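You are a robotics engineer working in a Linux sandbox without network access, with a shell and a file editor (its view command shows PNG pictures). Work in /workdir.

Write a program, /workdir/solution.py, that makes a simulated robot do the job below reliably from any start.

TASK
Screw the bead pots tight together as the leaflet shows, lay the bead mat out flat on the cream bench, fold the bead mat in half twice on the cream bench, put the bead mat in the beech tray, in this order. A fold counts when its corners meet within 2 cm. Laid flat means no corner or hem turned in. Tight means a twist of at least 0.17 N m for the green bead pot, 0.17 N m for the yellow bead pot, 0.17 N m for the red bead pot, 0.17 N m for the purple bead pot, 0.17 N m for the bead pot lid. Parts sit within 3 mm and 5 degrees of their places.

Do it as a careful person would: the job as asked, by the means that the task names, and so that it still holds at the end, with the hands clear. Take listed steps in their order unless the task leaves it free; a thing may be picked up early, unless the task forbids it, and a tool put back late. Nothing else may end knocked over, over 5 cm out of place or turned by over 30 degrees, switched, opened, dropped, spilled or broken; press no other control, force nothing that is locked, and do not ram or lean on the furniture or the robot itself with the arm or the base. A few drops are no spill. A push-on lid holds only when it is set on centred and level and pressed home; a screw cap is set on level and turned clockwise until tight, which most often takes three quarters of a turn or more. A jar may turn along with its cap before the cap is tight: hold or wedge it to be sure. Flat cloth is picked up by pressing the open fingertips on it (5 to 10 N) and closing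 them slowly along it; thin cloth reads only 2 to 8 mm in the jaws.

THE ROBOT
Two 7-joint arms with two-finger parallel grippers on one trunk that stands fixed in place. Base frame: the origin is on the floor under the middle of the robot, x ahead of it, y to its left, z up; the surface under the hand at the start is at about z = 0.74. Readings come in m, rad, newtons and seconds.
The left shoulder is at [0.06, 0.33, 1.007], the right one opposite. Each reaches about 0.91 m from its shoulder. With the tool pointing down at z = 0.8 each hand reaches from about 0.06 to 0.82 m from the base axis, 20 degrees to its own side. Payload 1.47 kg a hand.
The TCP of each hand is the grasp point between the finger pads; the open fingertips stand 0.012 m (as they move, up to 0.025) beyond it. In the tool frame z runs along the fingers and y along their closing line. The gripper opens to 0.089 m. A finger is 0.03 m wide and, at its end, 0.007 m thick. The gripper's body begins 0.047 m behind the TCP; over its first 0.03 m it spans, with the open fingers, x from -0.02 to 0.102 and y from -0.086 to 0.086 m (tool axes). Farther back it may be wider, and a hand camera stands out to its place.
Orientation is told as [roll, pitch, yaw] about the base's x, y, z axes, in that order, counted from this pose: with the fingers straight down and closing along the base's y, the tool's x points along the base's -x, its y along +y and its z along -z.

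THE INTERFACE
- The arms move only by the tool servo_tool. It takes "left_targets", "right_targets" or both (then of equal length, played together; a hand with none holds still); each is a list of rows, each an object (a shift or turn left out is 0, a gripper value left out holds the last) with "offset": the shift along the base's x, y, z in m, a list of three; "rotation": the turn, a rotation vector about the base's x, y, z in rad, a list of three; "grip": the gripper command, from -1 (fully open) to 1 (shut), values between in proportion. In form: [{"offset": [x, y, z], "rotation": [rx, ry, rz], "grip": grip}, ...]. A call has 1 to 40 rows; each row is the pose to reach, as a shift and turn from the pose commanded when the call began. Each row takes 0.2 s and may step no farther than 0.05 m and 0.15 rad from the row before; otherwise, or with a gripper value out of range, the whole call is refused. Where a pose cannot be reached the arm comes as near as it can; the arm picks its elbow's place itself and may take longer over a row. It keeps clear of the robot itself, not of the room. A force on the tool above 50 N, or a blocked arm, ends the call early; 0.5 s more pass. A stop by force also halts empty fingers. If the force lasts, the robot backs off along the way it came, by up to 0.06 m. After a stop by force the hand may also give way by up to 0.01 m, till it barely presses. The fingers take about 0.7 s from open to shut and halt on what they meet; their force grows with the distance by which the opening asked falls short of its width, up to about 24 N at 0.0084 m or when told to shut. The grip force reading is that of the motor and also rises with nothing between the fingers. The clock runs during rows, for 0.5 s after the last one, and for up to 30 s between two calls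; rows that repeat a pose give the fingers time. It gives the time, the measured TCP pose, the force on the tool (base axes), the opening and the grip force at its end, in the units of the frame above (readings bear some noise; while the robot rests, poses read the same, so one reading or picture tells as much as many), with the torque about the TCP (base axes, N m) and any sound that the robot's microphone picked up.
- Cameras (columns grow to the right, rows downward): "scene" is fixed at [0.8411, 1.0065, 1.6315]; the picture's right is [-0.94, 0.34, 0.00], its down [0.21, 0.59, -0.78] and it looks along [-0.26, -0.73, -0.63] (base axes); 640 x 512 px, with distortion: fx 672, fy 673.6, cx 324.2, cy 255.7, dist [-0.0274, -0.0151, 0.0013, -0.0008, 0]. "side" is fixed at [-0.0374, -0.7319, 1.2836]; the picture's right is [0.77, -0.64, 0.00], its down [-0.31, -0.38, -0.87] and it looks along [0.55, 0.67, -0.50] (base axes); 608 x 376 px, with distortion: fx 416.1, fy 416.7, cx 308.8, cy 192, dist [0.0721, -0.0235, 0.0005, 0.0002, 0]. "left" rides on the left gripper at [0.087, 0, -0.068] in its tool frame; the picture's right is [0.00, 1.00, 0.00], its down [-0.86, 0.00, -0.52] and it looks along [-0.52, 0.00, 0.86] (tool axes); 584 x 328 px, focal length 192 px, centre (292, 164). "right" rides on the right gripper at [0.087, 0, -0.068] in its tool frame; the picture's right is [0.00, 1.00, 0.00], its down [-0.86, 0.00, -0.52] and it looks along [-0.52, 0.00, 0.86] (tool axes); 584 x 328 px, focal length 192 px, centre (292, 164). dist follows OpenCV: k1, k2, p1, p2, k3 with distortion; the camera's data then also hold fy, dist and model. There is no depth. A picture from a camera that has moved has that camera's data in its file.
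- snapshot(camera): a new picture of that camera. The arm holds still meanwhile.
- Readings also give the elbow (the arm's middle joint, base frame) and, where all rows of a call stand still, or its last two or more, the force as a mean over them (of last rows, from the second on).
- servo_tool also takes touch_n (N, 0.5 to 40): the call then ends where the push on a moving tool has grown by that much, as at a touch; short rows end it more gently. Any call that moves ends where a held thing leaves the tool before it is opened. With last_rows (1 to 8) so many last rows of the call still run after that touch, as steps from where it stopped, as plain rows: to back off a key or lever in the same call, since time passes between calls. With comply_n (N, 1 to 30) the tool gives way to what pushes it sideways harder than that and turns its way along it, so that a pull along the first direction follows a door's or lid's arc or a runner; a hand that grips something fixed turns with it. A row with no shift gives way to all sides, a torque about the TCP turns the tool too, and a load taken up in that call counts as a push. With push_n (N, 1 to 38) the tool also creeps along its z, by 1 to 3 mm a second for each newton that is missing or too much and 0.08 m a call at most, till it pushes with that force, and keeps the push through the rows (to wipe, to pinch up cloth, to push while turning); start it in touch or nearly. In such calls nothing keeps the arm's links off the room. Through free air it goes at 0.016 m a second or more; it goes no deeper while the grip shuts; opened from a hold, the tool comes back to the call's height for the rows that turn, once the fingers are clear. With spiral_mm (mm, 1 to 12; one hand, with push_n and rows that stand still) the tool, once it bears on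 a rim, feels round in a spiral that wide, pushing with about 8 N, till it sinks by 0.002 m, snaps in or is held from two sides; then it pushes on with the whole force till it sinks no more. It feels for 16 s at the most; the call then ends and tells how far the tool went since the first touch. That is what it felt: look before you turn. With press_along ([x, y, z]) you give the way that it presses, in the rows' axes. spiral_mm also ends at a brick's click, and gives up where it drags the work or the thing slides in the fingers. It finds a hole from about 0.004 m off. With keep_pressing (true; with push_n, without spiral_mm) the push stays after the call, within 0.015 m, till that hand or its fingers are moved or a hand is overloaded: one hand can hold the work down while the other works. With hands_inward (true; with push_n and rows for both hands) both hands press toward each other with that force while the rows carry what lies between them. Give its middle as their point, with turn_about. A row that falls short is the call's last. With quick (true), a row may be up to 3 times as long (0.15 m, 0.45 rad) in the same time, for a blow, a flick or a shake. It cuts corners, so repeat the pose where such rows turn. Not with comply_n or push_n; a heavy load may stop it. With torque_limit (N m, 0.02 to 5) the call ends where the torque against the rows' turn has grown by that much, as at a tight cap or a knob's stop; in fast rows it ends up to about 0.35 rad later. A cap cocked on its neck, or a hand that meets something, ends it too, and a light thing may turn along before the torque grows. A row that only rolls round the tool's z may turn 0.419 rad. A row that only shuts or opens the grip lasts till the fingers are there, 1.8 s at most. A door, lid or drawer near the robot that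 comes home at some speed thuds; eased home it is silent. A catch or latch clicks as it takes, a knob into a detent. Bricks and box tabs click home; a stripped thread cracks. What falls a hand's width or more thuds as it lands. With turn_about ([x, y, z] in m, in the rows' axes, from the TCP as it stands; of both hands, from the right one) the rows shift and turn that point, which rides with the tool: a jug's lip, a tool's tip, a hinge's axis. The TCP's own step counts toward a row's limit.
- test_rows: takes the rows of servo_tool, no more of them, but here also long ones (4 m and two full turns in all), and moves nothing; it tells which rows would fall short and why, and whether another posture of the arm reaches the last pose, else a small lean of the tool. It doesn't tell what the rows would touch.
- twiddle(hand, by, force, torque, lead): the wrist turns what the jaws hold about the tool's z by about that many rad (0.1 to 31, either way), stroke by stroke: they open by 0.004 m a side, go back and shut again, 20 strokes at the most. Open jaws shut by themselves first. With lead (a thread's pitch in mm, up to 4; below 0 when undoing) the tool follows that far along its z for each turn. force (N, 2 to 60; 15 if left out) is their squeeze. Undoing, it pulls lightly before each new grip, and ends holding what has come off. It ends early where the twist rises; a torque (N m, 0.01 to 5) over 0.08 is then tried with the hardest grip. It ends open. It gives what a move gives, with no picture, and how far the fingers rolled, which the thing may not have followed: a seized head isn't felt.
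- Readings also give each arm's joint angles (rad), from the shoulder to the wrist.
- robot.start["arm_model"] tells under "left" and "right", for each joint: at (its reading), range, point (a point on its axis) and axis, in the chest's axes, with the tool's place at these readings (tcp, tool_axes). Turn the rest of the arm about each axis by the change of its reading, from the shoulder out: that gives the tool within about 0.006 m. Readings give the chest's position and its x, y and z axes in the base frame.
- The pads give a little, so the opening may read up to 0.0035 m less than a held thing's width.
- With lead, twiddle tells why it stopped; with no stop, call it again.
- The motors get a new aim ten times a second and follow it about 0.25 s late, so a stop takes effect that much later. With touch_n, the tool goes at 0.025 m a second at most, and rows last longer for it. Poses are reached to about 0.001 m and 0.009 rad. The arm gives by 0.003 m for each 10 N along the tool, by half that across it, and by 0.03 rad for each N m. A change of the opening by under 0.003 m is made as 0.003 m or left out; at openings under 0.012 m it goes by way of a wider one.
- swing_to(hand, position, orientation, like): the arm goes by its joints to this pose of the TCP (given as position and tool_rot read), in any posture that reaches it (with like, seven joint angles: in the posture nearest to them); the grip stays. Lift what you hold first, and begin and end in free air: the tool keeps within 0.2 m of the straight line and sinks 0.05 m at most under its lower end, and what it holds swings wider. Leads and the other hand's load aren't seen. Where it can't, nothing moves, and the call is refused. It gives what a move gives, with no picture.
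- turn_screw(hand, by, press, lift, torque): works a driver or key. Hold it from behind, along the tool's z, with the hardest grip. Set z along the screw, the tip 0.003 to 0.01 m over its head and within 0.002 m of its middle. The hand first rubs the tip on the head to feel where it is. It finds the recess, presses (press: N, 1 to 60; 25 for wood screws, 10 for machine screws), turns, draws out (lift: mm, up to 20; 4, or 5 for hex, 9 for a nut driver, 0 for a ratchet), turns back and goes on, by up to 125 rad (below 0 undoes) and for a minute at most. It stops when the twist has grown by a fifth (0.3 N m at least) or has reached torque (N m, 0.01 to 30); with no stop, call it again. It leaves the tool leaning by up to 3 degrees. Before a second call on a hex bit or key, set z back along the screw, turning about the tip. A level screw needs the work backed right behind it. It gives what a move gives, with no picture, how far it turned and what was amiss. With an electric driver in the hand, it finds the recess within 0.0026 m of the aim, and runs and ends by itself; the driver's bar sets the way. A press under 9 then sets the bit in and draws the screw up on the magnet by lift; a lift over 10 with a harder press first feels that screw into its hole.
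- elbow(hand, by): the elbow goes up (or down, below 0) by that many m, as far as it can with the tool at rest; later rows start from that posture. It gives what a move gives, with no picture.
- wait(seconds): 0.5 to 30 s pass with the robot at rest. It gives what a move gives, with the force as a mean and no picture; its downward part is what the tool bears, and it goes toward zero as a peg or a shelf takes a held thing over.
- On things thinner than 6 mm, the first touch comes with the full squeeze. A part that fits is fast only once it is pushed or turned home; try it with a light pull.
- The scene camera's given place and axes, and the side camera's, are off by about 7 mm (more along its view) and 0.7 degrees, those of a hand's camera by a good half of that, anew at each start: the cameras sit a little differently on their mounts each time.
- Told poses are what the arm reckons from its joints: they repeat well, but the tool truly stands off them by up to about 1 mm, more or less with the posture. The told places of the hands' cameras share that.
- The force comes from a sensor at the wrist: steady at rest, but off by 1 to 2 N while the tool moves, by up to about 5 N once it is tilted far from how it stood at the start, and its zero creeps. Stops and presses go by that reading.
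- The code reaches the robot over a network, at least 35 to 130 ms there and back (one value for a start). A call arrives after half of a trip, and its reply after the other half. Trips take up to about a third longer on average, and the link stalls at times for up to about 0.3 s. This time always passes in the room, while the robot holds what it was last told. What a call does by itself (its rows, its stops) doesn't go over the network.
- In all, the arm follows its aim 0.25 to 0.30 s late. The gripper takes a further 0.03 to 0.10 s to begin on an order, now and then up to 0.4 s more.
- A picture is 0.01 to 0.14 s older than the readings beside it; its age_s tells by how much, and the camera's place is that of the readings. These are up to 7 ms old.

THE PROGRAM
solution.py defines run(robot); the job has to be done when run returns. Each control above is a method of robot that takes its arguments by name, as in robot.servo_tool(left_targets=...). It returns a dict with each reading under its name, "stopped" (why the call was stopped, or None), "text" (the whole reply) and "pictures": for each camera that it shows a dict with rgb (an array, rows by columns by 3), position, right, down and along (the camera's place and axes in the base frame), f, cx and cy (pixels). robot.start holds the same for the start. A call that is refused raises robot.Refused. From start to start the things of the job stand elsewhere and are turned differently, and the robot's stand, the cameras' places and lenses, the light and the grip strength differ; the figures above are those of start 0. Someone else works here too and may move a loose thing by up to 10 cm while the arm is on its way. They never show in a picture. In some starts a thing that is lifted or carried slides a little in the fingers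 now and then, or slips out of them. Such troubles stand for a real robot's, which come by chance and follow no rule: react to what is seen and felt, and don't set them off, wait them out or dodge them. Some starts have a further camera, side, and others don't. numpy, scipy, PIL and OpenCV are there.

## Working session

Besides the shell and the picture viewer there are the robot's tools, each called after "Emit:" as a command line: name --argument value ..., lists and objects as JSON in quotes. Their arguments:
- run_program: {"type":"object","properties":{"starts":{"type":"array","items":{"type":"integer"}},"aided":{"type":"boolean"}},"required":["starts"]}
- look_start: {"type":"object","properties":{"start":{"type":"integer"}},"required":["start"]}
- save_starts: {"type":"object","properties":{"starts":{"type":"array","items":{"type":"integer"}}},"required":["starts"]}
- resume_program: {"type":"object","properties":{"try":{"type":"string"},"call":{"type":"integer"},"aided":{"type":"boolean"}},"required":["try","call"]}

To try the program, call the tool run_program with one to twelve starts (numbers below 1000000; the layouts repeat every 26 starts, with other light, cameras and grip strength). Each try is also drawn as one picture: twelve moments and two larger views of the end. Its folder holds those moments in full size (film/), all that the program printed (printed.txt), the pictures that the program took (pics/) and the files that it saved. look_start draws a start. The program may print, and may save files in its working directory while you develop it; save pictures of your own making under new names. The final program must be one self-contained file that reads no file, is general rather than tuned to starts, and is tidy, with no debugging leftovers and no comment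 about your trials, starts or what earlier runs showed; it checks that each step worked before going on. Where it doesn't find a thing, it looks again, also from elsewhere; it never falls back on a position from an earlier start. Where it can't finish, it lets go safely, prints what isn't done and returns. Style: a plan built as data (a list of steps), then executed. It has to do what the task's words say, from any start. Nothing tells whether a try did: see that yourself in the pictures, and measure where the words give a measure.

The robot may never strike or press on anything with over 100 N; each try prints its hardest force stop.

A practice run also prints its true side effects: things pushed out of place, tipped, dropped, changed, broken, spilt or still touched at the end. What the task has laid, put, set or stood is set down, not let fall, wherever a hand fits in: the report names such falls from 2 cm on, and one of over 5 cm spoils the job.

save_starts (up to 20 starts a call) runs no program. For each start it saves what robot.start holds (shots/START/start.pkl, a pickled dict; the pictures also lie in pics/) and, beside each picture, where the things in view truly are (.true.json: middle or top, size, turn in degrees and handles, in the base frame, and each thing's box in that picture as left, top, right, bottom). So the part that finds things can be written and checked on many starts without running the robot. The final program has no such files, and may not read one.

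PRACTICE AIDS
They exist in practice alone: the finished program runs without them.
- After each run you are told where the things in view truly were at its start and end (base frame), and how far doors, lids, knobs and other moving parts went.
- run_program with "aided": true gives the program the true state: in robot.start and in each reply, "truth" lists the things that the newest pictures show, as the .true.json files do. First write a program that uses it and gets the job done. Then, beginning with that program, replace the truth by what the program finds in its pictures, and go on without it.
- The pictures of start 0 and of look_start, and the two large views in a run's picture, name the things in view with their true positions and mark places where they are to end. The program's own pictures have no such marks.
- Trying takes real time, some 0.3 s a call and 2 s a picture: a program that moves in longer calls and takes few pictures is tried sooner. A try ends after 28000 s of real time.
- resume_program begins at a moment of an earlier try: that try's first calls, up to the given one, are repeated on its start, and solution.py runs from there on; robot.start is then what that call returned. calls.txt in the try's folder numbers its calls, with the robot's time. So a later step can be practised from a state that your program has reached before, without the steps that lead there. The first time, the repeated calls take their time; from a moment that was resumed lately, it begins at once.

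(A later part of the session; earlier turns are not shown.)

View /workdir/view/s.png

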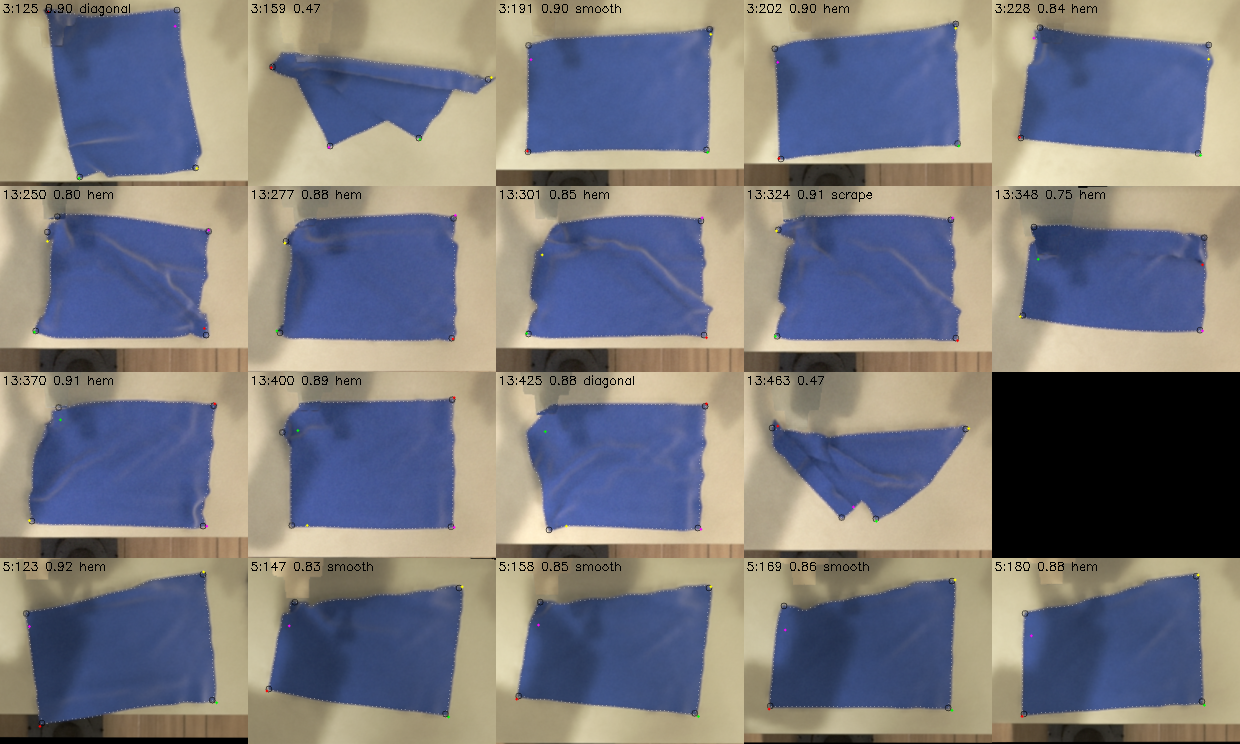

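```bash
cd /workdir/dev; wc -l src/*.py; cat src/80_mat.py
```

```text
    79 src/00_head.py
   239 src/10_motion.py
   141 src/20_view.py
   252 src/30_find.py
   104 src/35_shape.py
   124 src/40_scene.py
   200 src/50_worker.py
   367 src/60_pots.py
   273 src/70_cloth.py
   445 src/80_mat.py
    68 src/90_plan.py
  2292 total
# ---------------------------------------------------------------- laying the mat flat

TIP_DEPTH = 0.026
LAYING_MOVES = 40


def square_to(way):
    return np.array([-way[1], way[0]])


def tip_pinch(xy, inward):
    return Pinch(xy + TIP_DEPTH * inward, square_to(inward), 0.044)


def hem_pinch(tip, partner):
    """A pinch by a corner that closes along the hem which leads to another corner."""
    arm, other = tip.arms_toward(partner)
    along = unit(partner - tip.xy)
    inward = square_to(along) * np.sign(square_to(along) @ other)
    along = arm if abs(arm @ inward) < 0.2 else along
    return Pinch(tip.xy + 0.046 * along + 0.018 * inward, -along, 0.04, one_sided=True)


def loose_tip(worker, shape):
    """The tip of a heap that is most likely a corner of the mat and that the left hand can get at."""
    scene = worker.scene

    def merit(tip):
        inside = tip.xy + TIP_DEPTH * tip.inward
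        cramped = max(0.06 - scene.gap(np.array([*above(inside, 0.02), 0.0])), 0, scene.bench.outside(inside) + 0.02)
        trails = tip.angle < 2.0 and tip.inward @ worker.trailing < -0.6
        return (dist(tip.xy, shape.centre) - 0.04 * max(tip.angle - 1.6, 0) + 0.12 * trails - 3 * cramped
                + 3 * min(spare_reach("left", above(inside, 0.03)), 0))

    return max(shape.tips(widest=math.pi), key=merit)


def trail_out(worker, tip):
    """Hangs the mat by a tip and trails it out to the left; returns the tip at its far end."""
    arms, scene = worker.arms, worker.scene
    end = np.array([scene.bench.low[0] + 0.14, min(scene.bench.high[1] - 0.07, mat_line(scene) + 0.36, 0.64)])
    worker.rest("right")
    pinch(worker, {"left": tip_pinch(tip.xy, tip.inward)})
    hang_by_one(worker, "left", end - 0.52 * ALONG_Y, MAT_DIAGONAL + 0.005, -math.pi / 2 - heading(tip.inward))
    lay_down(worker, "left", end, ALONG_Y, 0.52)
    shape = outline_of_mat(worker, look_down(worker, {"right": end - 0.36 * ALONG_Y}))
    if not shape.found:
        raise Setback("the bead mat's far end is not to be seen")
    return max(shape.tips(widest=math.pi), key=lambda far: dist(far.xy, arms.at("left")[:2]))


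def hang_diagonal(worker, shape):
    """Finds a diagonal by trailing the mat, draws it taut and lays it down, so that the other corners trail."""
    tip = trail_out(worker, loose_tip(worker, shape))
    diagonal = worker.arms.at("left")[:2] - tip.xy
    if diagonal[1] < 0.2:
        raise Setback("the bead mat stays bunched up")
    pinch(worker, {"right": tip_pinch(tip.xy, unit(tip.inward + unit(diagonal)))})
    hang_by_two(worker, 0.1, 0.26, slack=0.012)
    draw_taut(worker, MAT_DIAGONAL - 2 * TIP_DEPTH - 0.008, 2.0)
    draw_along(worker, ((-0.05, 0.26), (-0.05, 0.16), (0.1, 0.06), (0.225, DRAG_HEIGHT)))
    spread_out(worker, SIDES)


def hem_flaw(hem):
    """How unlike a long hem that lies straight the line between two tips is."""
    left, right = hem
    bends = [math.acos(min(tip.arms_toward(other.xy)[0] @ unit(other.xy - tip.xy), 1)) for tip, other in (hem, hem[::-1])]
    return (sum(bends) + 0.7 * sum(abs(tip.angle - math.pi / 2) for tip in hem)
            + 15 * abs(dist(left.xy, right.xy) - MAT_LONG + 0.005))


def crossing(hem, other):
    """Where two hems cross, well away from their ends; or None."""
    a, b, c, d = (tip.xy for tip in (*hem, *other))
    shares = np.linalg.lstsq(np.array([b - a, c - d]).T, c - a, rcond=None)[0]
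    return a + shares[0] * (b - a) if np.abs(shares - 0.5).max() < 0.42 else None


def hem_shows(view, hem, notch):
    """How clearly a hem shows, near a notch in the outline, as a dark line on the layer under it."""
    way, cell = unit(hem[0].xy - hem[1].xy), 0.0006
    along, across = np.meshgrid(np.arange(-0.1, 0.1, cell), np.arange(-0.016, 0.016, cell), indexing="ij")
    points = above(notch + along[..., None] * way + across[..., None] * square_to(way), 0.003)
    on_mat = ndimage.minimum_filter(view.sample(mat_share(view) * view.clear, points) > 0.6, 15)
    lines = on_mat * ndimage.gaussian_filter(view.sample(view.light, points), (2, 1.6), order=(0, 2))
    best = np.zeros(lines.shape[1])
    for row in lines[::5]:
        best = ndimage.maximum_filter1d(best, 3) + row
    note("shows", round(best.max(), 3), hem[0].xy.round(2), hem[1].xy.round(2))  # dev
    return best.max()


def graspable(scene, hem):
    """Whether two corners lie so that each hand can get at one."""
    left, right = (tip.xy for tip in hem)
    return (dist(left, right) > 0.26 and unit(left - right)[1] > 0.4
            and all(scene.bench.outside(tip.xy + TIP_DEPTH * tip.inward) < -0.008
                    and spare_reach(side, above(tip.xy, 0.03)) > -0.08 for side, tip in zip(SIDES, hem)))


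def free_hem(worker, shape):
    """Two corners, the left one first, with a long hem between them that nothing lies on; or None."""
    def flaw(hem):
        return hem_flaw(hem) + 0.8 * (worker.trailing @ (hem[0].xy + hem[1].xy - 2 * shape.centre) < 0)

    hems = sorted(itertools.combinations(sorted(shape.tips(), key=lambda tip: -tip.xy[1]), 2), key=flaw)
    note("hems", [(round(float(flaw(hem)), 2), (hem[0].xy * 100).round().tolist(), (hem[1].xy * 100).round().tolist()) for hem in hems[:2]])  # dev
    if not hems or flaw(hems[0]) > 2.0:
        return None
    best = hems[0]
    for rival in hems[1:]:
        notch = crossing(best, rival)
        if notch is not None and hem_flaw(rival) < 2.6 and 0.4 < shape.share < 0.7:
            view = look_down(worker, {"left" if notch[1] > 0 else "right": notch}, 0.085)[0]
            show_notch(view, notch)  # dev
            best = max((best, rival), key=lambda hem: hem_shows(view, hem, notch))
            break
    return best if graspable(worker.scene, best) else None


def lay_by_hem(worker, shape, hem, overturn=False):
    """Hangs the mat by a long hem and lays it out with that hem leading, if need be on its other face."""
    left, right = hem
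    near = square_to(left.xy - right.xy) @ (shape.centre - right.xy) < 0 and not overturn
    pinch(worker, {"left": hem_pinch(left, right.xy), "right": hem_pinch(right, left.xy)})
    hang_by_two(worker, 0.32 if near else 0.1, 0.28, slack=0.012)
    draw_taut(worker, MAT_LONG - 0.06, 1.2)
    if near:
        draw_along(worker, ((0.32, 0.27), (0.2, 0.2), (0.07, DRAG_HEIGHT + 0.012), (0.045, DRAG_HEIGHT)))
        spread_out(worker, SIDES)
    elif overturn:
        draw_along(worker, ((-0.07, 0.27), (-0.07, 0.19), (0.17, 0.07), (0.25, 0.055)))
        release(worker, SIDES)
    else:
        draw_along(worker, ((-0.03, 0.27), (-0.03, 0.17), (0.17, DRAG_HEIGHT + 0.012), (0.275, DRAG_HEIGHT)))
        spread_out(worker, SIDES)


def scrape(worker, shape, hem):
    """Draws the mat by its sound hem over the bench's edge, which opens a flap under it or turns that one up."""
    left, right = hem
    lay_by_hem(worker, shape, hem, overturn=square_to(left.xy - right.xy) @ (shape.centre - right.xy) < 0)


def sound_hem(worker, shape):
    """The long hem that lies opposite the worst corner, if the hands can take it; or None."""
    worst = np.argmax(shape.lacks + np.roll(shape.lacks, 1) + shape.diagonal_lacks + 0.02 * shape.blunt)
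    ends = shape.corners[[0, 1] if worst > 1 else [3, 2]]
    hem = tuple(min(shape.tips(widest=math.pi), key=lambda tip: dist(tip.xy, corner)) for corner in ends)
    return hem if hem_flaw(hem) < 1.8 and graspable(worker.scene, hem) else None


def smooth(worker, shape):
    """Strokes the two corners of the side or diagonal that lacks most apart."""
    lack, first, apart_by = max([(lack, first, 1) for first, lack in enumerate(shape.lacks)]
                                + [(lack - 0.015, first, 2) for first, lack in enumerate(shape.diagonal_lacks)])
    ends = sorted(shape.corners[[first, (first + apart_by) % 4]], key=heading, reverse=True)
    strokes, length = {}, np.clip(lack / 2 + 0.015, 0.03, 0.05)
    for side, corner, other in zip(SIDES, ends, ends[::-1]):
        outward = unit(corner - shape.centre)
        strokes[side] = corner - 0.024 * outward, length * unit(unit(corner - other) + 0.25 * outward)
    stroke(worker, strokes)


def fetch(worker, shape):
    """Lifts the mat off the tray and lays it on the bench."""
    worker.rest("left")
    pinch(worker, {"right": Pinch(shape.centre, ALONG_Y)})
    hang_by_one(worker, "right", shape.centre, 0.3, 0.0)
    abandon_mat(worker)


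def since(moves, *marks):
    """The moves that were made after the last one of some kinds."""
    return list(itertools.takewhile(lambda move: move not in marks, reversed(moves)))


def next_move(worker, shape, before, moves):
    """What to do next to a mat that has had some moves, with the arguments for it; None once it lies flat."""
    bench, lack = worker.scene.bench, shape.lacks.max()
    note("flat?", round(shape.share, 3), (shape.lacks * 1000).round(), round(shape.dents * 1000), shape.blunt * 1)  # dev
    if worker.scene.tray.outside(shape.centre) < 0.03:
        return fetch, ()
    strokes = len(since(moves, fetch, hang_diagonal, lay_by_hem, scrape))
    placed = bench.outside(shape.rim).max() < 0.01 and shape.rim[:, 0].max() < bench.low[0] + 0.34
    tucked = shape.blunt.any() and (lack > 0.0155 or shape.dents > 0.014)
    if placed and not tucked:
        if shape.share > 0.955 and lack < 0.013 + 0.001 * strokes and shape.dents < 0.011 + 0.001 * strokes:
            return None
        spread = shape.share > (0.72 if strokes or moves[-2:] == [lay_by_hem] * 2 else 0.86)
        helps = not strokes or shape.shortfall < before.shortfall - 0.008 or (strokes < 2 and lack < 0.02)
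        if spread and helps and strokes < 5:
            return smooth, ()
    if placed and shape.share > 0.9 and scrape not in moves[-2:] and (hem := sound_hem(worker, shape)):
        return scrape, (hem,)
    strip = shape.share > 0.47 and shape.box.size[0] * shape.box.size[1] < 0.6 * MAT_LONG * MAT_SHORT
    hopeful = (strip or shape.share > 0.65 or moves[-1:] in ([hang_diagonal], [scrape])
               or (moves and shape.share > before.share + 0.06))
    if hopeful and since(moves, hang_diagonal, scrape).count(lay_by_hem) < 4 and (hem := free_hem(worker, shape)):
        return lay_by_hem, (hem,)
    return hang_diagonal, ()


def lay_flat(worker):
    """Hangs the mat by a diagonal, then by its long hems, and smooths it, till all of it lies open."""
    moves, shape = [], None
    for _ in range(LAYING_MOVES):
        before, shape = shape, see_mat(worker)
        choice = next_move(worker, shape, before, moves)
        if choice is None:
            return
        move, arguments = choice
        moves.append(move)
        note("ACT", move.__name__.split("_")[-1])  # dev
        try:
            move(worker, shape, *arguments)
        except Setback:
            note("setback", sys.exc_info()[1])  # dev
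            abandon_mat(worker)
    raise Trouble("the bead mat would not lie flat")


# ---------------------------------------------------------------- folding the mat and putting it away

OVERHANG, FROM_HEM, SCOOP_TILT = 0.028, 0.05, 0.98
FINGER_THICKNESS = 0.007


def see_tray(worker):
    """Looks at the tray from above, from more places if it is not where it was."""
    scene, views = worker.scene, []
    for aside in (0.0, 0.12, -0.12):
        views += look_down(worker, {"right": scene.tray.centre + aside * ALONG_Y})
        if tray := find_tray(views, scene.bench, scene.tray):
            note("tray", tray.centre, round(tray.yaw, 3), DEV["truth"].get("beech tray", {}).get("centre"), DEV["truth"].get("beech tray", {}).get("yaw"))  # dev
            scene.tray = tray
            return tray
    raise Trouble("the tray is nowhere to be seen")


def left_rim(tray):
    """The middle of the tray's left rim, and the way that leads out of the tray over it."""
    out, depth = max(((toward(tray.yaw + turn * math.pi / 2), tray.size[turn % 2]) for turn in range(4)),
                     key=lambda option: option[0][1])
    return tray.centre + out * depth / 2, out


def strip_place(scene):
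    """Where the middle of the first fold is to lie, and the way along it from the tray."""
    rim, out = left_rim(scene.tray)
    along = unit(out + ALONG_Y)
    slide = np.clip(scene.bench.low[0] + 0.17 - (rim + 0.14 * along)[0], -0.05, 0.05)
    middle = rim - slide * square_to(out) + (MAT_LONG / 2 - OVERHANG) * along
    return middle - (MAT_SHORT / 4 - 0.01) * square_to(along), along


def check_fold(shape, size):
    """Layers that miss each other make the outline larger than the packet, or dent it."""
    over = shape.box.size - size
    note("folded?", (over * 1000).round(1), round(shape.share, 3), round(shape.dents * 1000), layers(), "GAP", gaps())  # dev
    if over.max() > 0.016 or over.min() < -0.022 or shape.dents > 0.016:
        raise Setback("the corners of the fold do not meet")


def lopsided(worker, side):
    """How much more of the mat lies beyond a hand that pinches its middle line than before it."""
    arms, view = worker.arms, worker.look(side)
    inward = unit(arms.at(other_side(side)) - arms.at(side))[:2]
    depths, spans = np.meshgrid(np.arange(0.01, 0.06, 0.01), np.arange(0.06, 0.16, 0.001), indexing="ij")
    beyond, before = (view.sample(mat_share(view), above(arms.at(side)[:2] + depths[..., None] * inward + sign * spans[..., None]
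                                                         * square_to(inward) * OUTWARD[side], 0.002)) > 0.5 for sign in (1, -1))
    return 0.001 * np.median(beyond.sum(1) - before.sum(1))


def fold_lengthwise(worker):
    """Lifts the mat by its middle line, so that the halves hang together, and lays it with one end on the tray's rim."""
    DEV["turn"] = 0.0  # dev
    see_tray(worker)
    near_left, near_right, far_right, far_left = see_mat(worker).corners
    name_layers(far_left, near_left, near_right, far_right)  # dev
    ends = {"left": (near_left + far_left) / 2, "right": (near_right + far_right) / 2}
    along = unit(ends["left"] - ends["right"])
    pinch(worker, {side: Pinch(end - 0.02 * OUTWARD[side] * along + 0.003 * square_to(along), square_to(along))
                   for side, end in ends.items()})
    misses = [lopsided(worker, side) for side in SIDES]
    note("lopsided", np.array(misses) * 1000, true_flanks(worker))  # dev
    if max(map(abs, misses)) > 0.02:
        raise Setback("the bead mat was not taken by its middle")
    lay_strip(worker)


def lay_strip(worker):
    """Lowers the doubled mat beside the bench and draws it over the edge to its place."""
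    scene = worker.scene
    end, along = strip_place(scene)
    way, angle = -square_to(along), heading(along)
    start = end - way * (end[0] - scene.bench.low[0] + 0.045) / way[0]
    middle, first_angle, _ = hands_line(worker.arms)
    swing(worker, [(*middle, first_angle, 0.18), (*start, math.pi / 2, 0.19), (*start, math.pi / 2, 0.1)], settle=1)
    swing(worker, [(*(start + 0.1 * way), angle, DRAG_HEIGHT + 0.012), (*end, angle, DRAG_HEIGHT)],
          step=0.022, settle=1, right_higher=TRAY_HEIGHT + 0.003)
    note("drawn", layers(True), on_rim(worker))  # dev
    slip_off(worker, way, 0.02)
    scene.mat_at, worker.trailing = end - 0.05 * way, unit(ALONG_Y - ALONG_X)


def slanting(side, tip, height, way, tilt, width=0.0):
    """A hand with its lower fingertip at a place and its fingers slanting down along a way, or against it if tilt < 0."""
    pose = Pose(np.zeros(3), wrap(heading(way) - math.pi / 2) + OUTWARD[side] * math.pi, width=width, roll=-tilt)
    _, across, along = pose.axes.T
    return replace(pose, at=above(tip, height) - tip_length(width) * along + width / 2 * across * np.sign(across[2]))


def drawn_off(pose):
    """Where a slanting hand stands once it has left the edge that it held."""
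    return pose.over(pose.at[:2] - 0.032 * unit(pose.axes[:2, 2]), pose.height + 0.037)


def slanted(side, tip, height, way, tilt):
    """A shut hand that slants as much as its reach allows, up to a tilt."""
    poses = [slanting(side, tip, height, way, less) for less in np.linspace(tilt, math.copysign(0.15, tilt), 14)]
    return next((pose for pose in poses if reaches(side, pose, drawn_off(pose))), poses[-1])


def feel_floor(arms, side, pose):
    """Lowers a hand from just over a pose till it touches and lifts it free; returns its height over the pose."""
    free = arms.read(side, "ft_force")[2]
    arms.go(side, pose.raised(-0.005), step=0.0015, touch_n=3)
    pressed = max(arms.read(side, "ft_force")[2] - free, 0)
    note("floor", arms.pose(side).height - pose.height, pressed)  # dev
    arms.rows(side, [{"offset": [0, 0, 0.0015 + 0.0003 * pressed]}] * 2)
    return arms.pose(side).height - pose.height


def scoop(worker, side, way, tilt, floor, stations):
    """Runs the lower fingertip under an edge and shuts the jaws; stations are (its place, its rise, the opening)."""
    arms = worker.arms

    def poses(tilt):
        return [slanting(side, (x, y), floor + FINGER_THICKNESS * math.sin(tilt) + rise, way, tilt, width)
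                for x, y, rise, width in stations]

    while tilt > 0.75 and not reaches(side, poses(tilt)[0], margin=0.055):
        tilt -= 0.05
    start, *onward = poses(tilt)
    worker.travel(side, start.raised(0.08), settle=0)
    if arms.go(side, start.raised(0.025), step=0.02) or arms.go(side, start.raised(0.005), step=0.005, settle=1):
        raise Miss("a hand cannot get at the edge of the bead mat")
    higher = feel_floor(arms, side, start)
    closeup(worker, side)  # dev
    arms.go(side, *(pose.raised(higher) for pose in onward), step=0.008, settle=3)
    worker.pinches[side] = Pinch(np.array(stations[-1][:2]), way)
    note("scooped", side, round(higher, 4), arms.opening(side), arms.read(side, "ft_force"), layers(True), on_rim(worker))  # dev
    if not pinching(worker, side):
        draw_off(worker, side, 0.03)
        raise Miss("the edge of the bead mat could not be taken")
    return tilt


def draw_off(worker, side, width):
    """Opens a slanting hand a little and draws it off the mat."""
    arms = worker.arms
    pose = arms.pose(side)
    back = drawn_off(pose)
    arms.go(side, pose.raised(0.003, width=width / 2), pose.raised(0.005, width=width), settle=1)
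    arms.go(side, back, back.raised(0.05, roll=pose.roll * 0.6), leaned(side, back.raised(0.1, roll=0.0)), step=0.02)
    worker.pinches.clear()


def fold_across(worker):
    """Takes both layers of the end that lies on the tray's rim and turns them over, like a page, on to the other end."""
    scene = worker.scene
    strip = see_mat(worker)
    check_fold(strip, (MAT_LONG + 0.005, MAT_SHORT / 2 + 0.005))
    near_left, _, _, far_left = strip.corners
    rim, out = left_rim(scene.tray)
    along = toward(strip.box.yaw)
    raised = Shape(look_down(worker, {"right": strip.corners[1] + 0.05 * ALONG_X}, 0.16), Grid.around(rim, 0.16, 0.002), 0.026).rim
    near_right, far_right = (raised[np.argmax(raised @ (sign * square_to(along) - along))] for sign in (1, -1))
    edge = near_right + FROM_HEM * unit(far_right - near_right)
    overhang = (rim - edge) @ out / (along @ out)
    tip, goal = edge + (overhang - 0.011) * along, near_left + FROM_HEM * unit(far_left - near_left)
    note("end", "overhang", overhang, "held", MAT_LONG - dist(tip, goal), on_rim(worker))  # dev
    if not 0.008 < overhang < 0.05:
        raise Setback("the end of the bead mat does not lie on the tray's rim")
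    goal = goal - (MAT_LONG - dist(tip, goal) + 0.009) * along
    side = "right" if reaches("right", slanted("right", goal, 0.02, along, -0.8)) else "left"
    last = slanted(side, goal, 0.02, along, -0.8).roll
    worker.rest(other_side(side))
    tilt = scoop(worker, side, along, SCOOP_TILT, TRAY_FLOOR, [
        (*(edge - 0.015 * along), 0.0, 0.05), (*tip, 0.0, 0.05), *np.linspace((*tip, 0.0, 0.05), (*tip, 0.016, 0.0), 5)])
    turn = [slanting(side, tip + (goal - tip) * (1 - math.cos(math.pi * share)) / 2,
                     0.03 - 0.011 * share + 0.115 * math.sin(math.pi * share), along,
                     tilt - (tilt + last) * share) for share in np.linspace(0.1, 1, 10)]
    move_mat(worker, {side: [worker.arms.pose(side).raised(0.012), *turn]}, step=0.02, settle=1, upright=False)
    note("turned", last, layers(True))  # dev
    draw_off(worker, side, 0.016)
    note("off", layers(True), tops())  # dev
    worker.rest("right")
    corner = near_left + 0.02 * unit(far_left - near_left)
    iron(worker, "left", corner - 0.095 * along, corner - 0.012 * along)
    scene.mat_at = goal - 0.06 * along
    packet = see_mat(worker)
    note("overshoot", ((packet.corners[[0, 3]] - (near_left, far_left)) @ along * 1000).round(), tops())  # dev
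    check_fold(packet, (MAT_LONG / 2, MAT_SHORT / 2))


def iron(worker, side, start, end):
    """Brushes along just over the packet with shut fingertips, which lays a curled hem down, and presses that flat."""
    arms = worker.arms
    pose = touch_poses(worker, {side: (start, unit(end - start))}, 0.0)[side].raised(0.008)
    touch_down(worker, {side: pose})
    arms.go(side, leaned(side, pose.over(end)), step=0.012)
    arms.rows(side, [{}] * 8, push_n=8)
    arms.go(side, arms.pose(side).raised(0.01), arms.pose(side).raised(0.07), step=0.02)
    note("ironed", layers(True))  # dev


def put_in_tray(worker):
    """Takes the packet by its fold, evens it out and draws it over the tray's rim, so that its layers trail together."""
    tray, depth = see_tray(worker), 0.013
    packet = see_mat(worker).box
    along, (_, out) = toward(packet.yaw), left_rim(tray)
    tip = packet.place((depth - packet.size[0] / 2, 0.0))
    worker.rest("left")
    tilt = scoop(worker, "right", along, 0.9, 0.0, [(*(tip - width * math.cos(0.9) * along), rise, width) for width, rise in zip(
        np.linspace(0.042, 0.0, 8), (0, 0, 0, 0, 0, 0, 0.001, 0.003))])
    move_mat(worker, {"right": [slanting("right", tip - 0.02 * along, 0.016, along, tilt)]}, step=0.007, settle=4, upright=False)
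    note("evened", layers(True), tops())  # dev
    end = tray.centre - (MAT_LONG / 4 - depth + 0.002) * out + square_to(out) * np.clip(tray.centre[0] - 0.52, 0, 0.03)
    stations = ((tip - 0.04 * along, 0.075, along, tilt), (end + 0.19 * out, 0.075, out, SCOOP_TILT),
                (end + 0.09 * out, 0.075, out, SCOOP_TILT), (end + 0.02 * out, 0.045, out, 0.9), (end, 0.024, out, 0.8))
    DEV["turn"] = heading(out) - packet.yaw  # dev
    move_mat(worker, {"right": [slanted("right", *station) for station in stations]},
             step=0.018, settle=1, upright=False)
    note("laid", worker.arms.read("right", "ft_force"), layers(True))  # dev
    draw_off(worker, "right", 0.02)
    worker.scene.mat_at = tray.centre
    shape = see_mat(worker, TRAY_FLOOR + 0.004)
    note("in tray", tray.outside(shape.rim).max())  # dev
    check_fold(shape, (MAT_LONG / 2, MAT_SHORT / 2))
    if tray.outside(shape.rim).max() > 0:
        raise Setback("the bead mat hangs over the tray's rim")
```

```bash
cd /workdir/dev; cat src/70_cloth.py src/90_plan.py; grep -n "def turn_on" -A42 src/60_pots.py
```

```text
# ---------------------------------------------------------------- handling the mat

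DRAG_HEIGHT = 0.031
ALONG_X, ALONG_Y = np.eye(2)


@dataclass(frozen=True)
class Pinch:
    """Where the fingers meet and which way they open; if it is one-sided, only the finger ahead moves."""
    xy: np.ndarray
    across: np.ndarray
    width: float = 0.04
    one_sided: bool = False

    @property
    def slide(self):
        """The hand's shift for each unit by which the jaws open."""
        return self.across / 2 * self.one_sided


def bring_hands(worker, poses):
    """Brings one or both hands to their poses through free air; a hand that is in the way goes first."""
    arms = worker.arms
    for side in sorted(poses, key=lambda side: -dist(poses[side].at, arms.at(other_side(side)))):
        other = other_side(side)
        if dist(poses[side].at[:2], arms.at(other)[:2]) < 0.2 and not pinching(worker, other) and (
                other not in poses or dist(poses[other].at, arms.at(other)) > 0.01):
            worker.rest(other)
        worker.travel(side, poses[side], settle=0)


def look_down(worker, spots, height=0.25):
    """Views of the bench from above, {side: place to look at}."""
    poses = {}
    for side, xy in spots.items():
        pose = Pose(above((max(xy[0] + 0.07, 0.22 + 0.8 * height), xy[1]), height), 0.0, 0.4, 0.0)
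        while not reaches(side, pose):
            pose = pose.over(pose.at[:2] + 0.02 * unit(SHOULDER[side][:2] - pose.at[:2]), pitch=pose.pitch * 0.85)
        poses[side] = replace(pose, yaw=float(np.clip(0.0, *yaw_range(side, pose.at))))
    bring_hands(worker, poses)
    worker.arms.follow({side: [pose] for side, pose in poses.items()}, settle=1)
    return [worker.look(side) for side in spots]


def outline_of_mat(worker, views, height=0.002):
    scene = worker.scene
    shape = Shape(views, Grid(scene.bench.low - 0.04, scene.bench.high - (0.06, 0.0), 0.002), height)
    if shape.found:
        scene.note_mat(shape.grid.value(shape.mask, scene.grid.points) > 0.5)
    show(worker, views, shape)  # dev
    return shape


def see_mat(worker, height=0.002):
    """Looks at the mat with both hands empty, from more places till all of it is seen."""
    scene, views = worker.scene, []
    for forward, aside in ((0.0, 0.0), (-0.06, 0.06), (0.05, -0.06), (0.0, 0.35), (0.0, -0.35)):
        x, y = scene.mat_at + (forward, aside)
        sides = [side for side in SIDES if OUTWARD[side] * y > -0.22]
        views += look_down(worker, {side: (x, y + OUTWARD[side] * 0.13 * (len(sides) - 1)) for side in sides})
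        shape = outline_of_mat(worker, views, height)
        if shape.whole or (shape.found and scene.bench.outside(shape.rim).max() > 0):
            break
    if not shape.found:
        raise Trouble("the bead mat is nowhere to be seen")
    return shape


def pinching(worker, side):
    return side in worker.pinches and 0.0006 < worker.arms.opening(side) < 0.022


def touch_poses(worker, spots, width, margin=REACH_MARGIN):
    """Poses with the fingertips just over the bench, {side: (place, way in which the jaws open)}, that have room."""
    def options(side, xy, across):
        for yaw in yaws_like(side, xy, heading(across) + math.pi / 2, math.pi):
            yield leaned(side, Pose(above(xy, tip_length(width) + 0.004), yaw, width=width), margin)

    def cost(poses):
        balls = {side: hand_balls([pose], width)[0] for side, pose in poses.items()}
        gap = min(worker.scene.gap(own[own[:, 3] > 0.01]).min() for own in balls.values())
        balls = {side: balls.get(side, worker.balls(side)) for side in SIDES}
        return (100 * max(0.02 - gap, 0) + 100 * max(0.04 - apart(*balls.values()).min(), 0)
                + 0.1 * sum(abs(pose.yaw - OUTWARD[side] * 1.2) for side, pose in poses.items()))

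    choices = itertools.product(*(options(side, *spot) for side, spot in spots.items()))
    return min((dict(zip(spots, poses)) for poses in choices), key=cost)


def touch_down(worker, poses):
    """Lowers the hands to their poses, or till they bear on the mat."""
    arms = worker.arms
    bring_hands(worker, {side: pose.raised(0.07) for side, pose in poses.items()})
    arms.follow({side: [pose.raised(0.025)] for side, pose in poses.items()}, step=0.025, settle=1)
    if any(dist(arms.at(side), pose.raised(0.025).at) > 0.012 for side, pose in poses.items()):
        raise Setback("a hand cannot get at the bead mat")
    arms.follow({side: [pose] for side, pose in poses.items()}, step=0.005, settle=1, touch_n=12)


def work_jaws(arms, slides, widths, force):
    """Presses the fingertips on and takes the jaws through some openings, while each hand slides along."""
    arms.call("servo_tool", push_n=force, **{
        f"{side}_targets": [{}] * 4 + [{"grip": grip_value(width), "offset": [*(slide * (width - widths[0])), 0.0]}
                                       for width in (*widths[1:], widths[-1])] for side, slide in slides.items()})


def pinch(worker, pinches):
    """Pinches the mat, {side: Pinch}; a hand that comes up empty tries once more, wider and harder."""
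    arms = worker.arms
    for wider in (0.0, 0.015):
        empty = {side: grip for side, grip in pinches.items() if not pinching(worker, side)}
        if empty:
            width = min(max(grip.width for grip in empty.values()) + wider, FULL_OPENING)
            touch_down(worker, touch_poses(worker, {side: (grip.xy + grip.slide * width, grip.across)
                                                    for side, grip in empty.items()}, width))
            work_jaws(arms, {side: grip.slide for side, grip in empty.items()}, np.linspace(width, 0, 8 + 4 * (width > 0.06)),
                      10 if wider else 8)
            worker.pinches.update(empty)
            arms.follow({side: [arms.pose(side).raised(0.012)] for side in empty}, step=0.012)
            note("pinched", {side: (arms.opening(side), round(arms.pose(side).height, 4)) for side in empty})  # dev
    if not all(pinching(worker, side) for side in pinches):
        raise Setback("the bead mat could not be pinched")


def move_mat(worker, paths, step=0.03, settle=0, upright=True):
    """Takes the pinching hands through lists of poses."""
    stopped = worker.arms.persist(paths, step, settle, upright)
    if not all(pinching(worker, side) for side in paths):
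        raise Setback("the bead mat slipped from the fingers")
    if stopped:
        raise Setback("a hand could not follow its way with the bead mat")


def turned_yaw(side, xy, yaw):
    """The yaw in the wrist's range that is the same as a yaw, or nearest to it."""
    low, high = yaw_range(side, xy)
    return float(np.clip((low + high) / 2 + wrap(yaw - (low + high) / 2), low - 0.15, high + 0.15))


def hang_by_one(worker, side, xy, height, turn):
    """Lifts the mat with one hand and lets it hang over a place, turned by an angle."""
    pose = worker.arms.pose(side)
    lifted = pose.over(pose.at, height)
    move_mat(worker, {side: [lifted, lifted.over(xy, yaw=turned_yaw(side, xy, pose.yaw + turn))]}, settle=3)


def hands_line(arms):
    """The middle between the hands, the heading from the right one to the left one, and their distance."""
    left, right = (arms.at(side)[:2] for side in SIDES)
    return (left + right) / 2, math.pi / 2 + wrap(heading(left - right) - math.pi / 2), dist(left, right)


def swing(worker, stations, span=None, step=0.03, settle=0, right_higher=0.0):
    """Takes both pinching hands through stations: (x and y of their middle, heading of their line, height)."""
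    poses = {side: worker.arms.pose(side) for side in SIDES}
    middle, angle, now = hands_line(worker.arms)
    stations = np.array([(*middle, angle, poses["left"].height), *stations])
    stations = np.concatenate([np.linspace(a, b, 2 + int(abs(b[2] - a[2]) / 0.3))[1:] for a, b in zip(stations, stations[1:])])
    move_mat(worker, {side: [Pose(above((x, y) + OUTWARD[side] * (span or now) / 2 * toward(turned), height),
                                  pose.yaw + turned - angle).raised(right_higher * (side == "right"))
                             for x, y, turned, height in stations]
                      for side, pose in poses.items()}, step, settle)


def draw_taut(worker, longest, tension):
    """Moves the pinching hands apart till the mat pulls."""
    arms = worker.arms
    poses = {side: arms.pose(side) for side in SIDES}
    _, angle, span = hands_line(arms)
    way = toward(angle)

    def pull():
        return (arms.read("right", "ft_force") - arms.read("left", "ft_force"))[:2] @ way

    arms.rows("left", [{}] * 3)
    loose, gain, pulls = pull(), 0.0, []
    while span + gain < longest and pull() - loose < tension:
        gain += 0.005 * tension
        move_mat(worker, {side: [pose.over(pose.at[:2] + OUTWARD[side] * gain / 2 * way)]
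                          for side, pose in poses.items()}, settle=2)
        pulls.append(round(float(pull() - loose), 1))  # dev
    note("span", span + gain, pulls[-4:], len(pulls), mat_state(True))  # dev


def hang_by_two(worker, ahead, height, slack=0.0):
    """Lifts the mat with both hands and hangs it along the bench's edge, so far ahead of it."""
    middle, angle, span = hands_line(worker.arms)
    place = (worker.scene.bench.low[0] + ahead, mat_line(worker.scene))
    swing(worker, [(*middle, angle, height * 0.9), (*place, math.pi / 2, height)], span - slack, settle=1)


def draw_along(worker, stations):
    """Draws the mat that both hands hold through stations: (distance ahead of the bench's edge, height)."""
    scene = worker.scene
    edge, y = scene.bench.low[0], mat_line(scene)
    swing(worker, [(edge + ahead, y, math.pi / 2, height) for ahead, height in stations], step=0.022, settle=1)
    worker.trailing = ALONG_X * np.sign(stations[-2][0] - stations[-1][0])
    scene.mat_at = np.array([edge + stations[-1][0], y]) + 0.1 * worker.trailing
    note("laid", mat_state(True))  # dev


def release(worker, sides):
    """Opens the fingers where they are and lifts them clear."""
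    arms = worker.arms
    arms.call("servo_tool", **{f"{side}_targets": [{"grip": grip_value(0.035)}] for side in sides})
    arms.follow({side: [arms.pose(side).raised(0.07)] for side in sides}, step=0.03)
    for side in sides:
        del worker.pinches[side]


def lay_down(worker, side, end, way, run):
    """Lowers the mat that hangs from one hand while moving along a way, so that it trails behind."""
    pose = worker.arms.pose(side)
    stations = ((run, pose.height - 0.015), (run - 0.12, pose.height - 0.055), (0.04, DRAG_HEIGHT + 0.008), (0.0, DRAG_HEIGHT))
    note("hung", mat_state(True))  # dev
    move_mat(worker, {side: [pose.over(end - way * back, height) for back, height in stations]}, step=0.025, settle=1)
    worker.scene.mat_at = end - way * pose.height / 2
    note("laid", mat_state(True))  # dev


def spread_out(worker, sides):
    """Lets go by opening the fingertips on the bench, which draws the pleat out again."""
    arms, slides = worker.arms, {}
    for side in sides:
        across = toward(arms.pose(side).yaw + math.pi / 2)
        outward = np.sign(across @ (arms.at(side) - arms.at(other_side(side)))[:2])
        slides[side] = outward * across / 2 * worker.pinches.pop(side).one_sided
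    arms.follow({side: [arms.pose(side).over(arms.at(side), tip_length(0) + 0.003)] for side in sides}, step=0.01)
    work_jaws(arms, slides, np.linspace(0, 0.05, 7), 5)
    arms.follow({side: [arms.pose(side).raised(0.08)] for side in sides}, step=0.03)


def slip_off(worker, way, wipe):
    """Lets go of a fold; the trailing finger stays where it is, then wipes the pleat over."""
    arms, width = worker.arms, 0.027
    rows = [{"grip": grip_value(width * share), "offset": [*(way * width / 2 * share), 0.0]} for share in (0.33, 0.66, 1, 1)]
    rows += [{"offset": [*(way * (width / 2 + wipe * share)), rise]}
             for share, rise in ((0.33, 0.002), (0.66, 0.004), (1, 0.008), (1, 0.04), (1, 0.075))]
    arms.call("servo_tool", **{f"{side}_targets": rows for side in worker.pinches})
    worker.pinches.clear()


def abandon_mat(worker):
    """Brings what a hand still holds of the mat over the bench, lowers it, lets go and lifts the hands clear."""
    arms, scene = worker.arms, worker.scene
    keeper = next((side for side in SIDES if pinching(worker, side) and arms.pose(side).height > 0.07), None)
    for side in set(worker.pinches) - {keeper}:
        release(worker, [side])
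    if keeper:
        pose, outward = arms.pose(keeper), OUTWARD[keeper] * ALONG_Y
        scene.mat_at = np.array([scene.bench.low[0] + 0.17, mat_line(scene)])
        worker.rest(other_side(keeper))
        stations = (pose.at, 0.4), (scene.mat_at - 0.1 * outward, 0.4), (scene.mat_at + 0.2 * outward, 0.05)
        arms.persist({keeper: [pose.over(*station) for station in stations]}, step=0.025)
        release(worker, [keeper])
    for side in SIDES:
        if arms.pose(side).height < 0.1:
            arms.go(side, arms.pose(side).over(arms.at(side), 0.12))
        if arms.jammed(side):
            arms.go(side, arms.pose(side).over(arms.at(side), 0.25))
            arms.resettle(side, worker.rest_pose(side).at)


def stroke(worker, strokes):
    """Presses the shut fingertips on the mat and draws them along, {side: (start, shift)}."""
    arms = worker.arms
    touch_down(worker, touch_poses(worker, strokes, 0.0, 0.04))
    arms.call("servo_tool", push_n=4, **{
        f"{side}_targets": [{}] * 5 + [{"offset": [*(share * shift), 0.0]} for share in np.linspace(0, 1, 7)]
        for side, (_, shift) in strokes.items()})
    arms.follow({side: [arms.pose(side).raised(0.07)] for side in strokes}, step=0.03)


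# ---------------------------------------------------------------- the plan

@dataclass(frozen=True)
class Step:
    """What is done, by which action, and the action to go back to after a setback."""
    words: str
    action: object
    arguments: tuple = ()
    back_to: object = None


PLAN = [
    Step("find the things on the bench", survey),
    Step(f"stand the {BLUE.name} in the open", stand_base),
    *(Step(f"screw on the {part.name}", screw_on, (part,)) for part in TOWER[1:]),
    Step("tighten the tower and stand it aside", tighten),
    Step("lay the bead mat out flat", lay_flat),
    Step("fold the bead mat once", fold_lengthwise, back_to=lay_flat),
    Step("fold the bead mat again", fold_across, back_to=lay_flat),
    Step("put the bead mat in the tray", put_in_tray, back_to=lay_flat),
]
SETBACKS = 6


def carry_out(worker, undone):
    """Works off a list of steps, which is kept up to date."""
    setbacks, missed = 0, False
    while undone:
        step = undone[0]
        note("STEP", step.words)  # dev
        try:
            step.action(worker, *step.arguments)
            del undone[0]
            missed = False
        except Setback as setback:
            setbacks += 1
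            note("SETBACK", setback)  # dev
            if step.back_to is None or setbacks > SETBACKS:
                raise
            abandon_mat(worker)
            if isinstance(setback, Miss) and not missed:
                print(f"Trying again: {setback}.")
                missed = True
            else:
                print(f"Laying the bead mat out again: {setback}.")
                undone[:] = PLAN[[earlier.action for earlier in PLAN].index(step.back_to):]


def stand_clear(worker):
    """Sets down whatever the hands still hold and lifts them clear."""
    arms = worker.arms
    for side in SIDES:
        if holds(worker, side):
            arms.go(side, arms.pose(side).over(arms.at(side), worker.hang[side] - 0.01), step=0.005, touch_n=3)
            let_go(worker, side)
    abandon_mat(worker)


def run(robot):
    worker, undone = Worker(robot), list(PLAN)
    try:
        carry_out(worker, undone)
        print("The job is done.")
    except (Trouble, robot.Refused) as trouble:
        note("TROUBLE", trouble)  # dev
        print(f"Stopped: {trouble}. Not done: " + "; ".join(step.words for step in undone) + ".")
        with contextlib.suppress(Trouble, robot.Refused):
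            stand_clear(worker)
211:def turn_on(worker, side):
212-    """Sets the held part on the tower's neck and gives it a turn; returns whether the tower then hangs by it."""
213-    arms, scene = worker.arms, worker.scene
214-    expected = scene.top_of(BLUE)[1] + POT_PITCH + NECK + worker.hang[side]
215-    alone = arms.weigh(side)
216-    arms.go(side, arms.pose(side).raised(-0.037), step=0.004, touch_n=3)
217-    arms.rows(side, [{}] * 4, push_n=10)
218-    first = arms.pose(side).height
219-    note("set on", round(first - expected, 4), arms.read(side, "ft_force"), state())  # dev
220-    if not holds(worker, side) or not -0.005 < first - expected < 0.0021:
221-        return False
222-    arms.roll({side: -4.5}, push_n=10)
223-    note("turned", round(first - arms.pose(side).height, 4), arms.read(side, "ft_force"), arms.read(side, "ft_torque"), state())  # dev
224-    turned = arms.pose(side).over(arms.at(side), first)
225-    arms.go(side, turned.raised(0.005), step=0.004)
226-    gain = arms.weigh(side) - alone
227-    note("weigh", gain, gain / len(scene.stack))  # dev
228-    if not holds(worker, side) or gain < 0.4 * POT_WEIGHT * len(scene.stack):
229-        return False
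230-    arms.go(side, turned.raised(-0.007), step=0.003, touch_n=2)
231-    return True
232-
233-
234-def seat(arms, side):
235-    """Turns the part that has taken the thread on, stroke by stroke, till it resists."""
236-    start = arms.pose(side)
237-    for _ in range(3):
238-        arms.ease(side)
239-        arms.grip(side, 0.062)
240-        arms.roll({side: 2.8})
241-        arms.go_exactly(side, arms.pose(side).over(start.at, start.height + 0.001, pitch=0.0, roll=0.0))
242-        arms.grip(side, 0.0)
243-        arms.rows(side, [{}] * 3, push_n=12)
244-        stopped = arms.roll({side: -2.8}, step=0.3, push_n=12, torque_limit=SEATING_TWIST)
245-        note("seated", arms.read(side, "ft_force"), arms.read(side, "ft_torque"), round(arms.pose(side).yaw - start.yaw, 2), bool(stopped), state())  # dev
246-        if stopped:
247-            return
248-
249-
250-def screw_on(worker, part):
251-    """Fetches a part and screws it on top of the tower."""
252-    arms, scene = worker.arms, worker.scene
253-    for _ in range(6):
```

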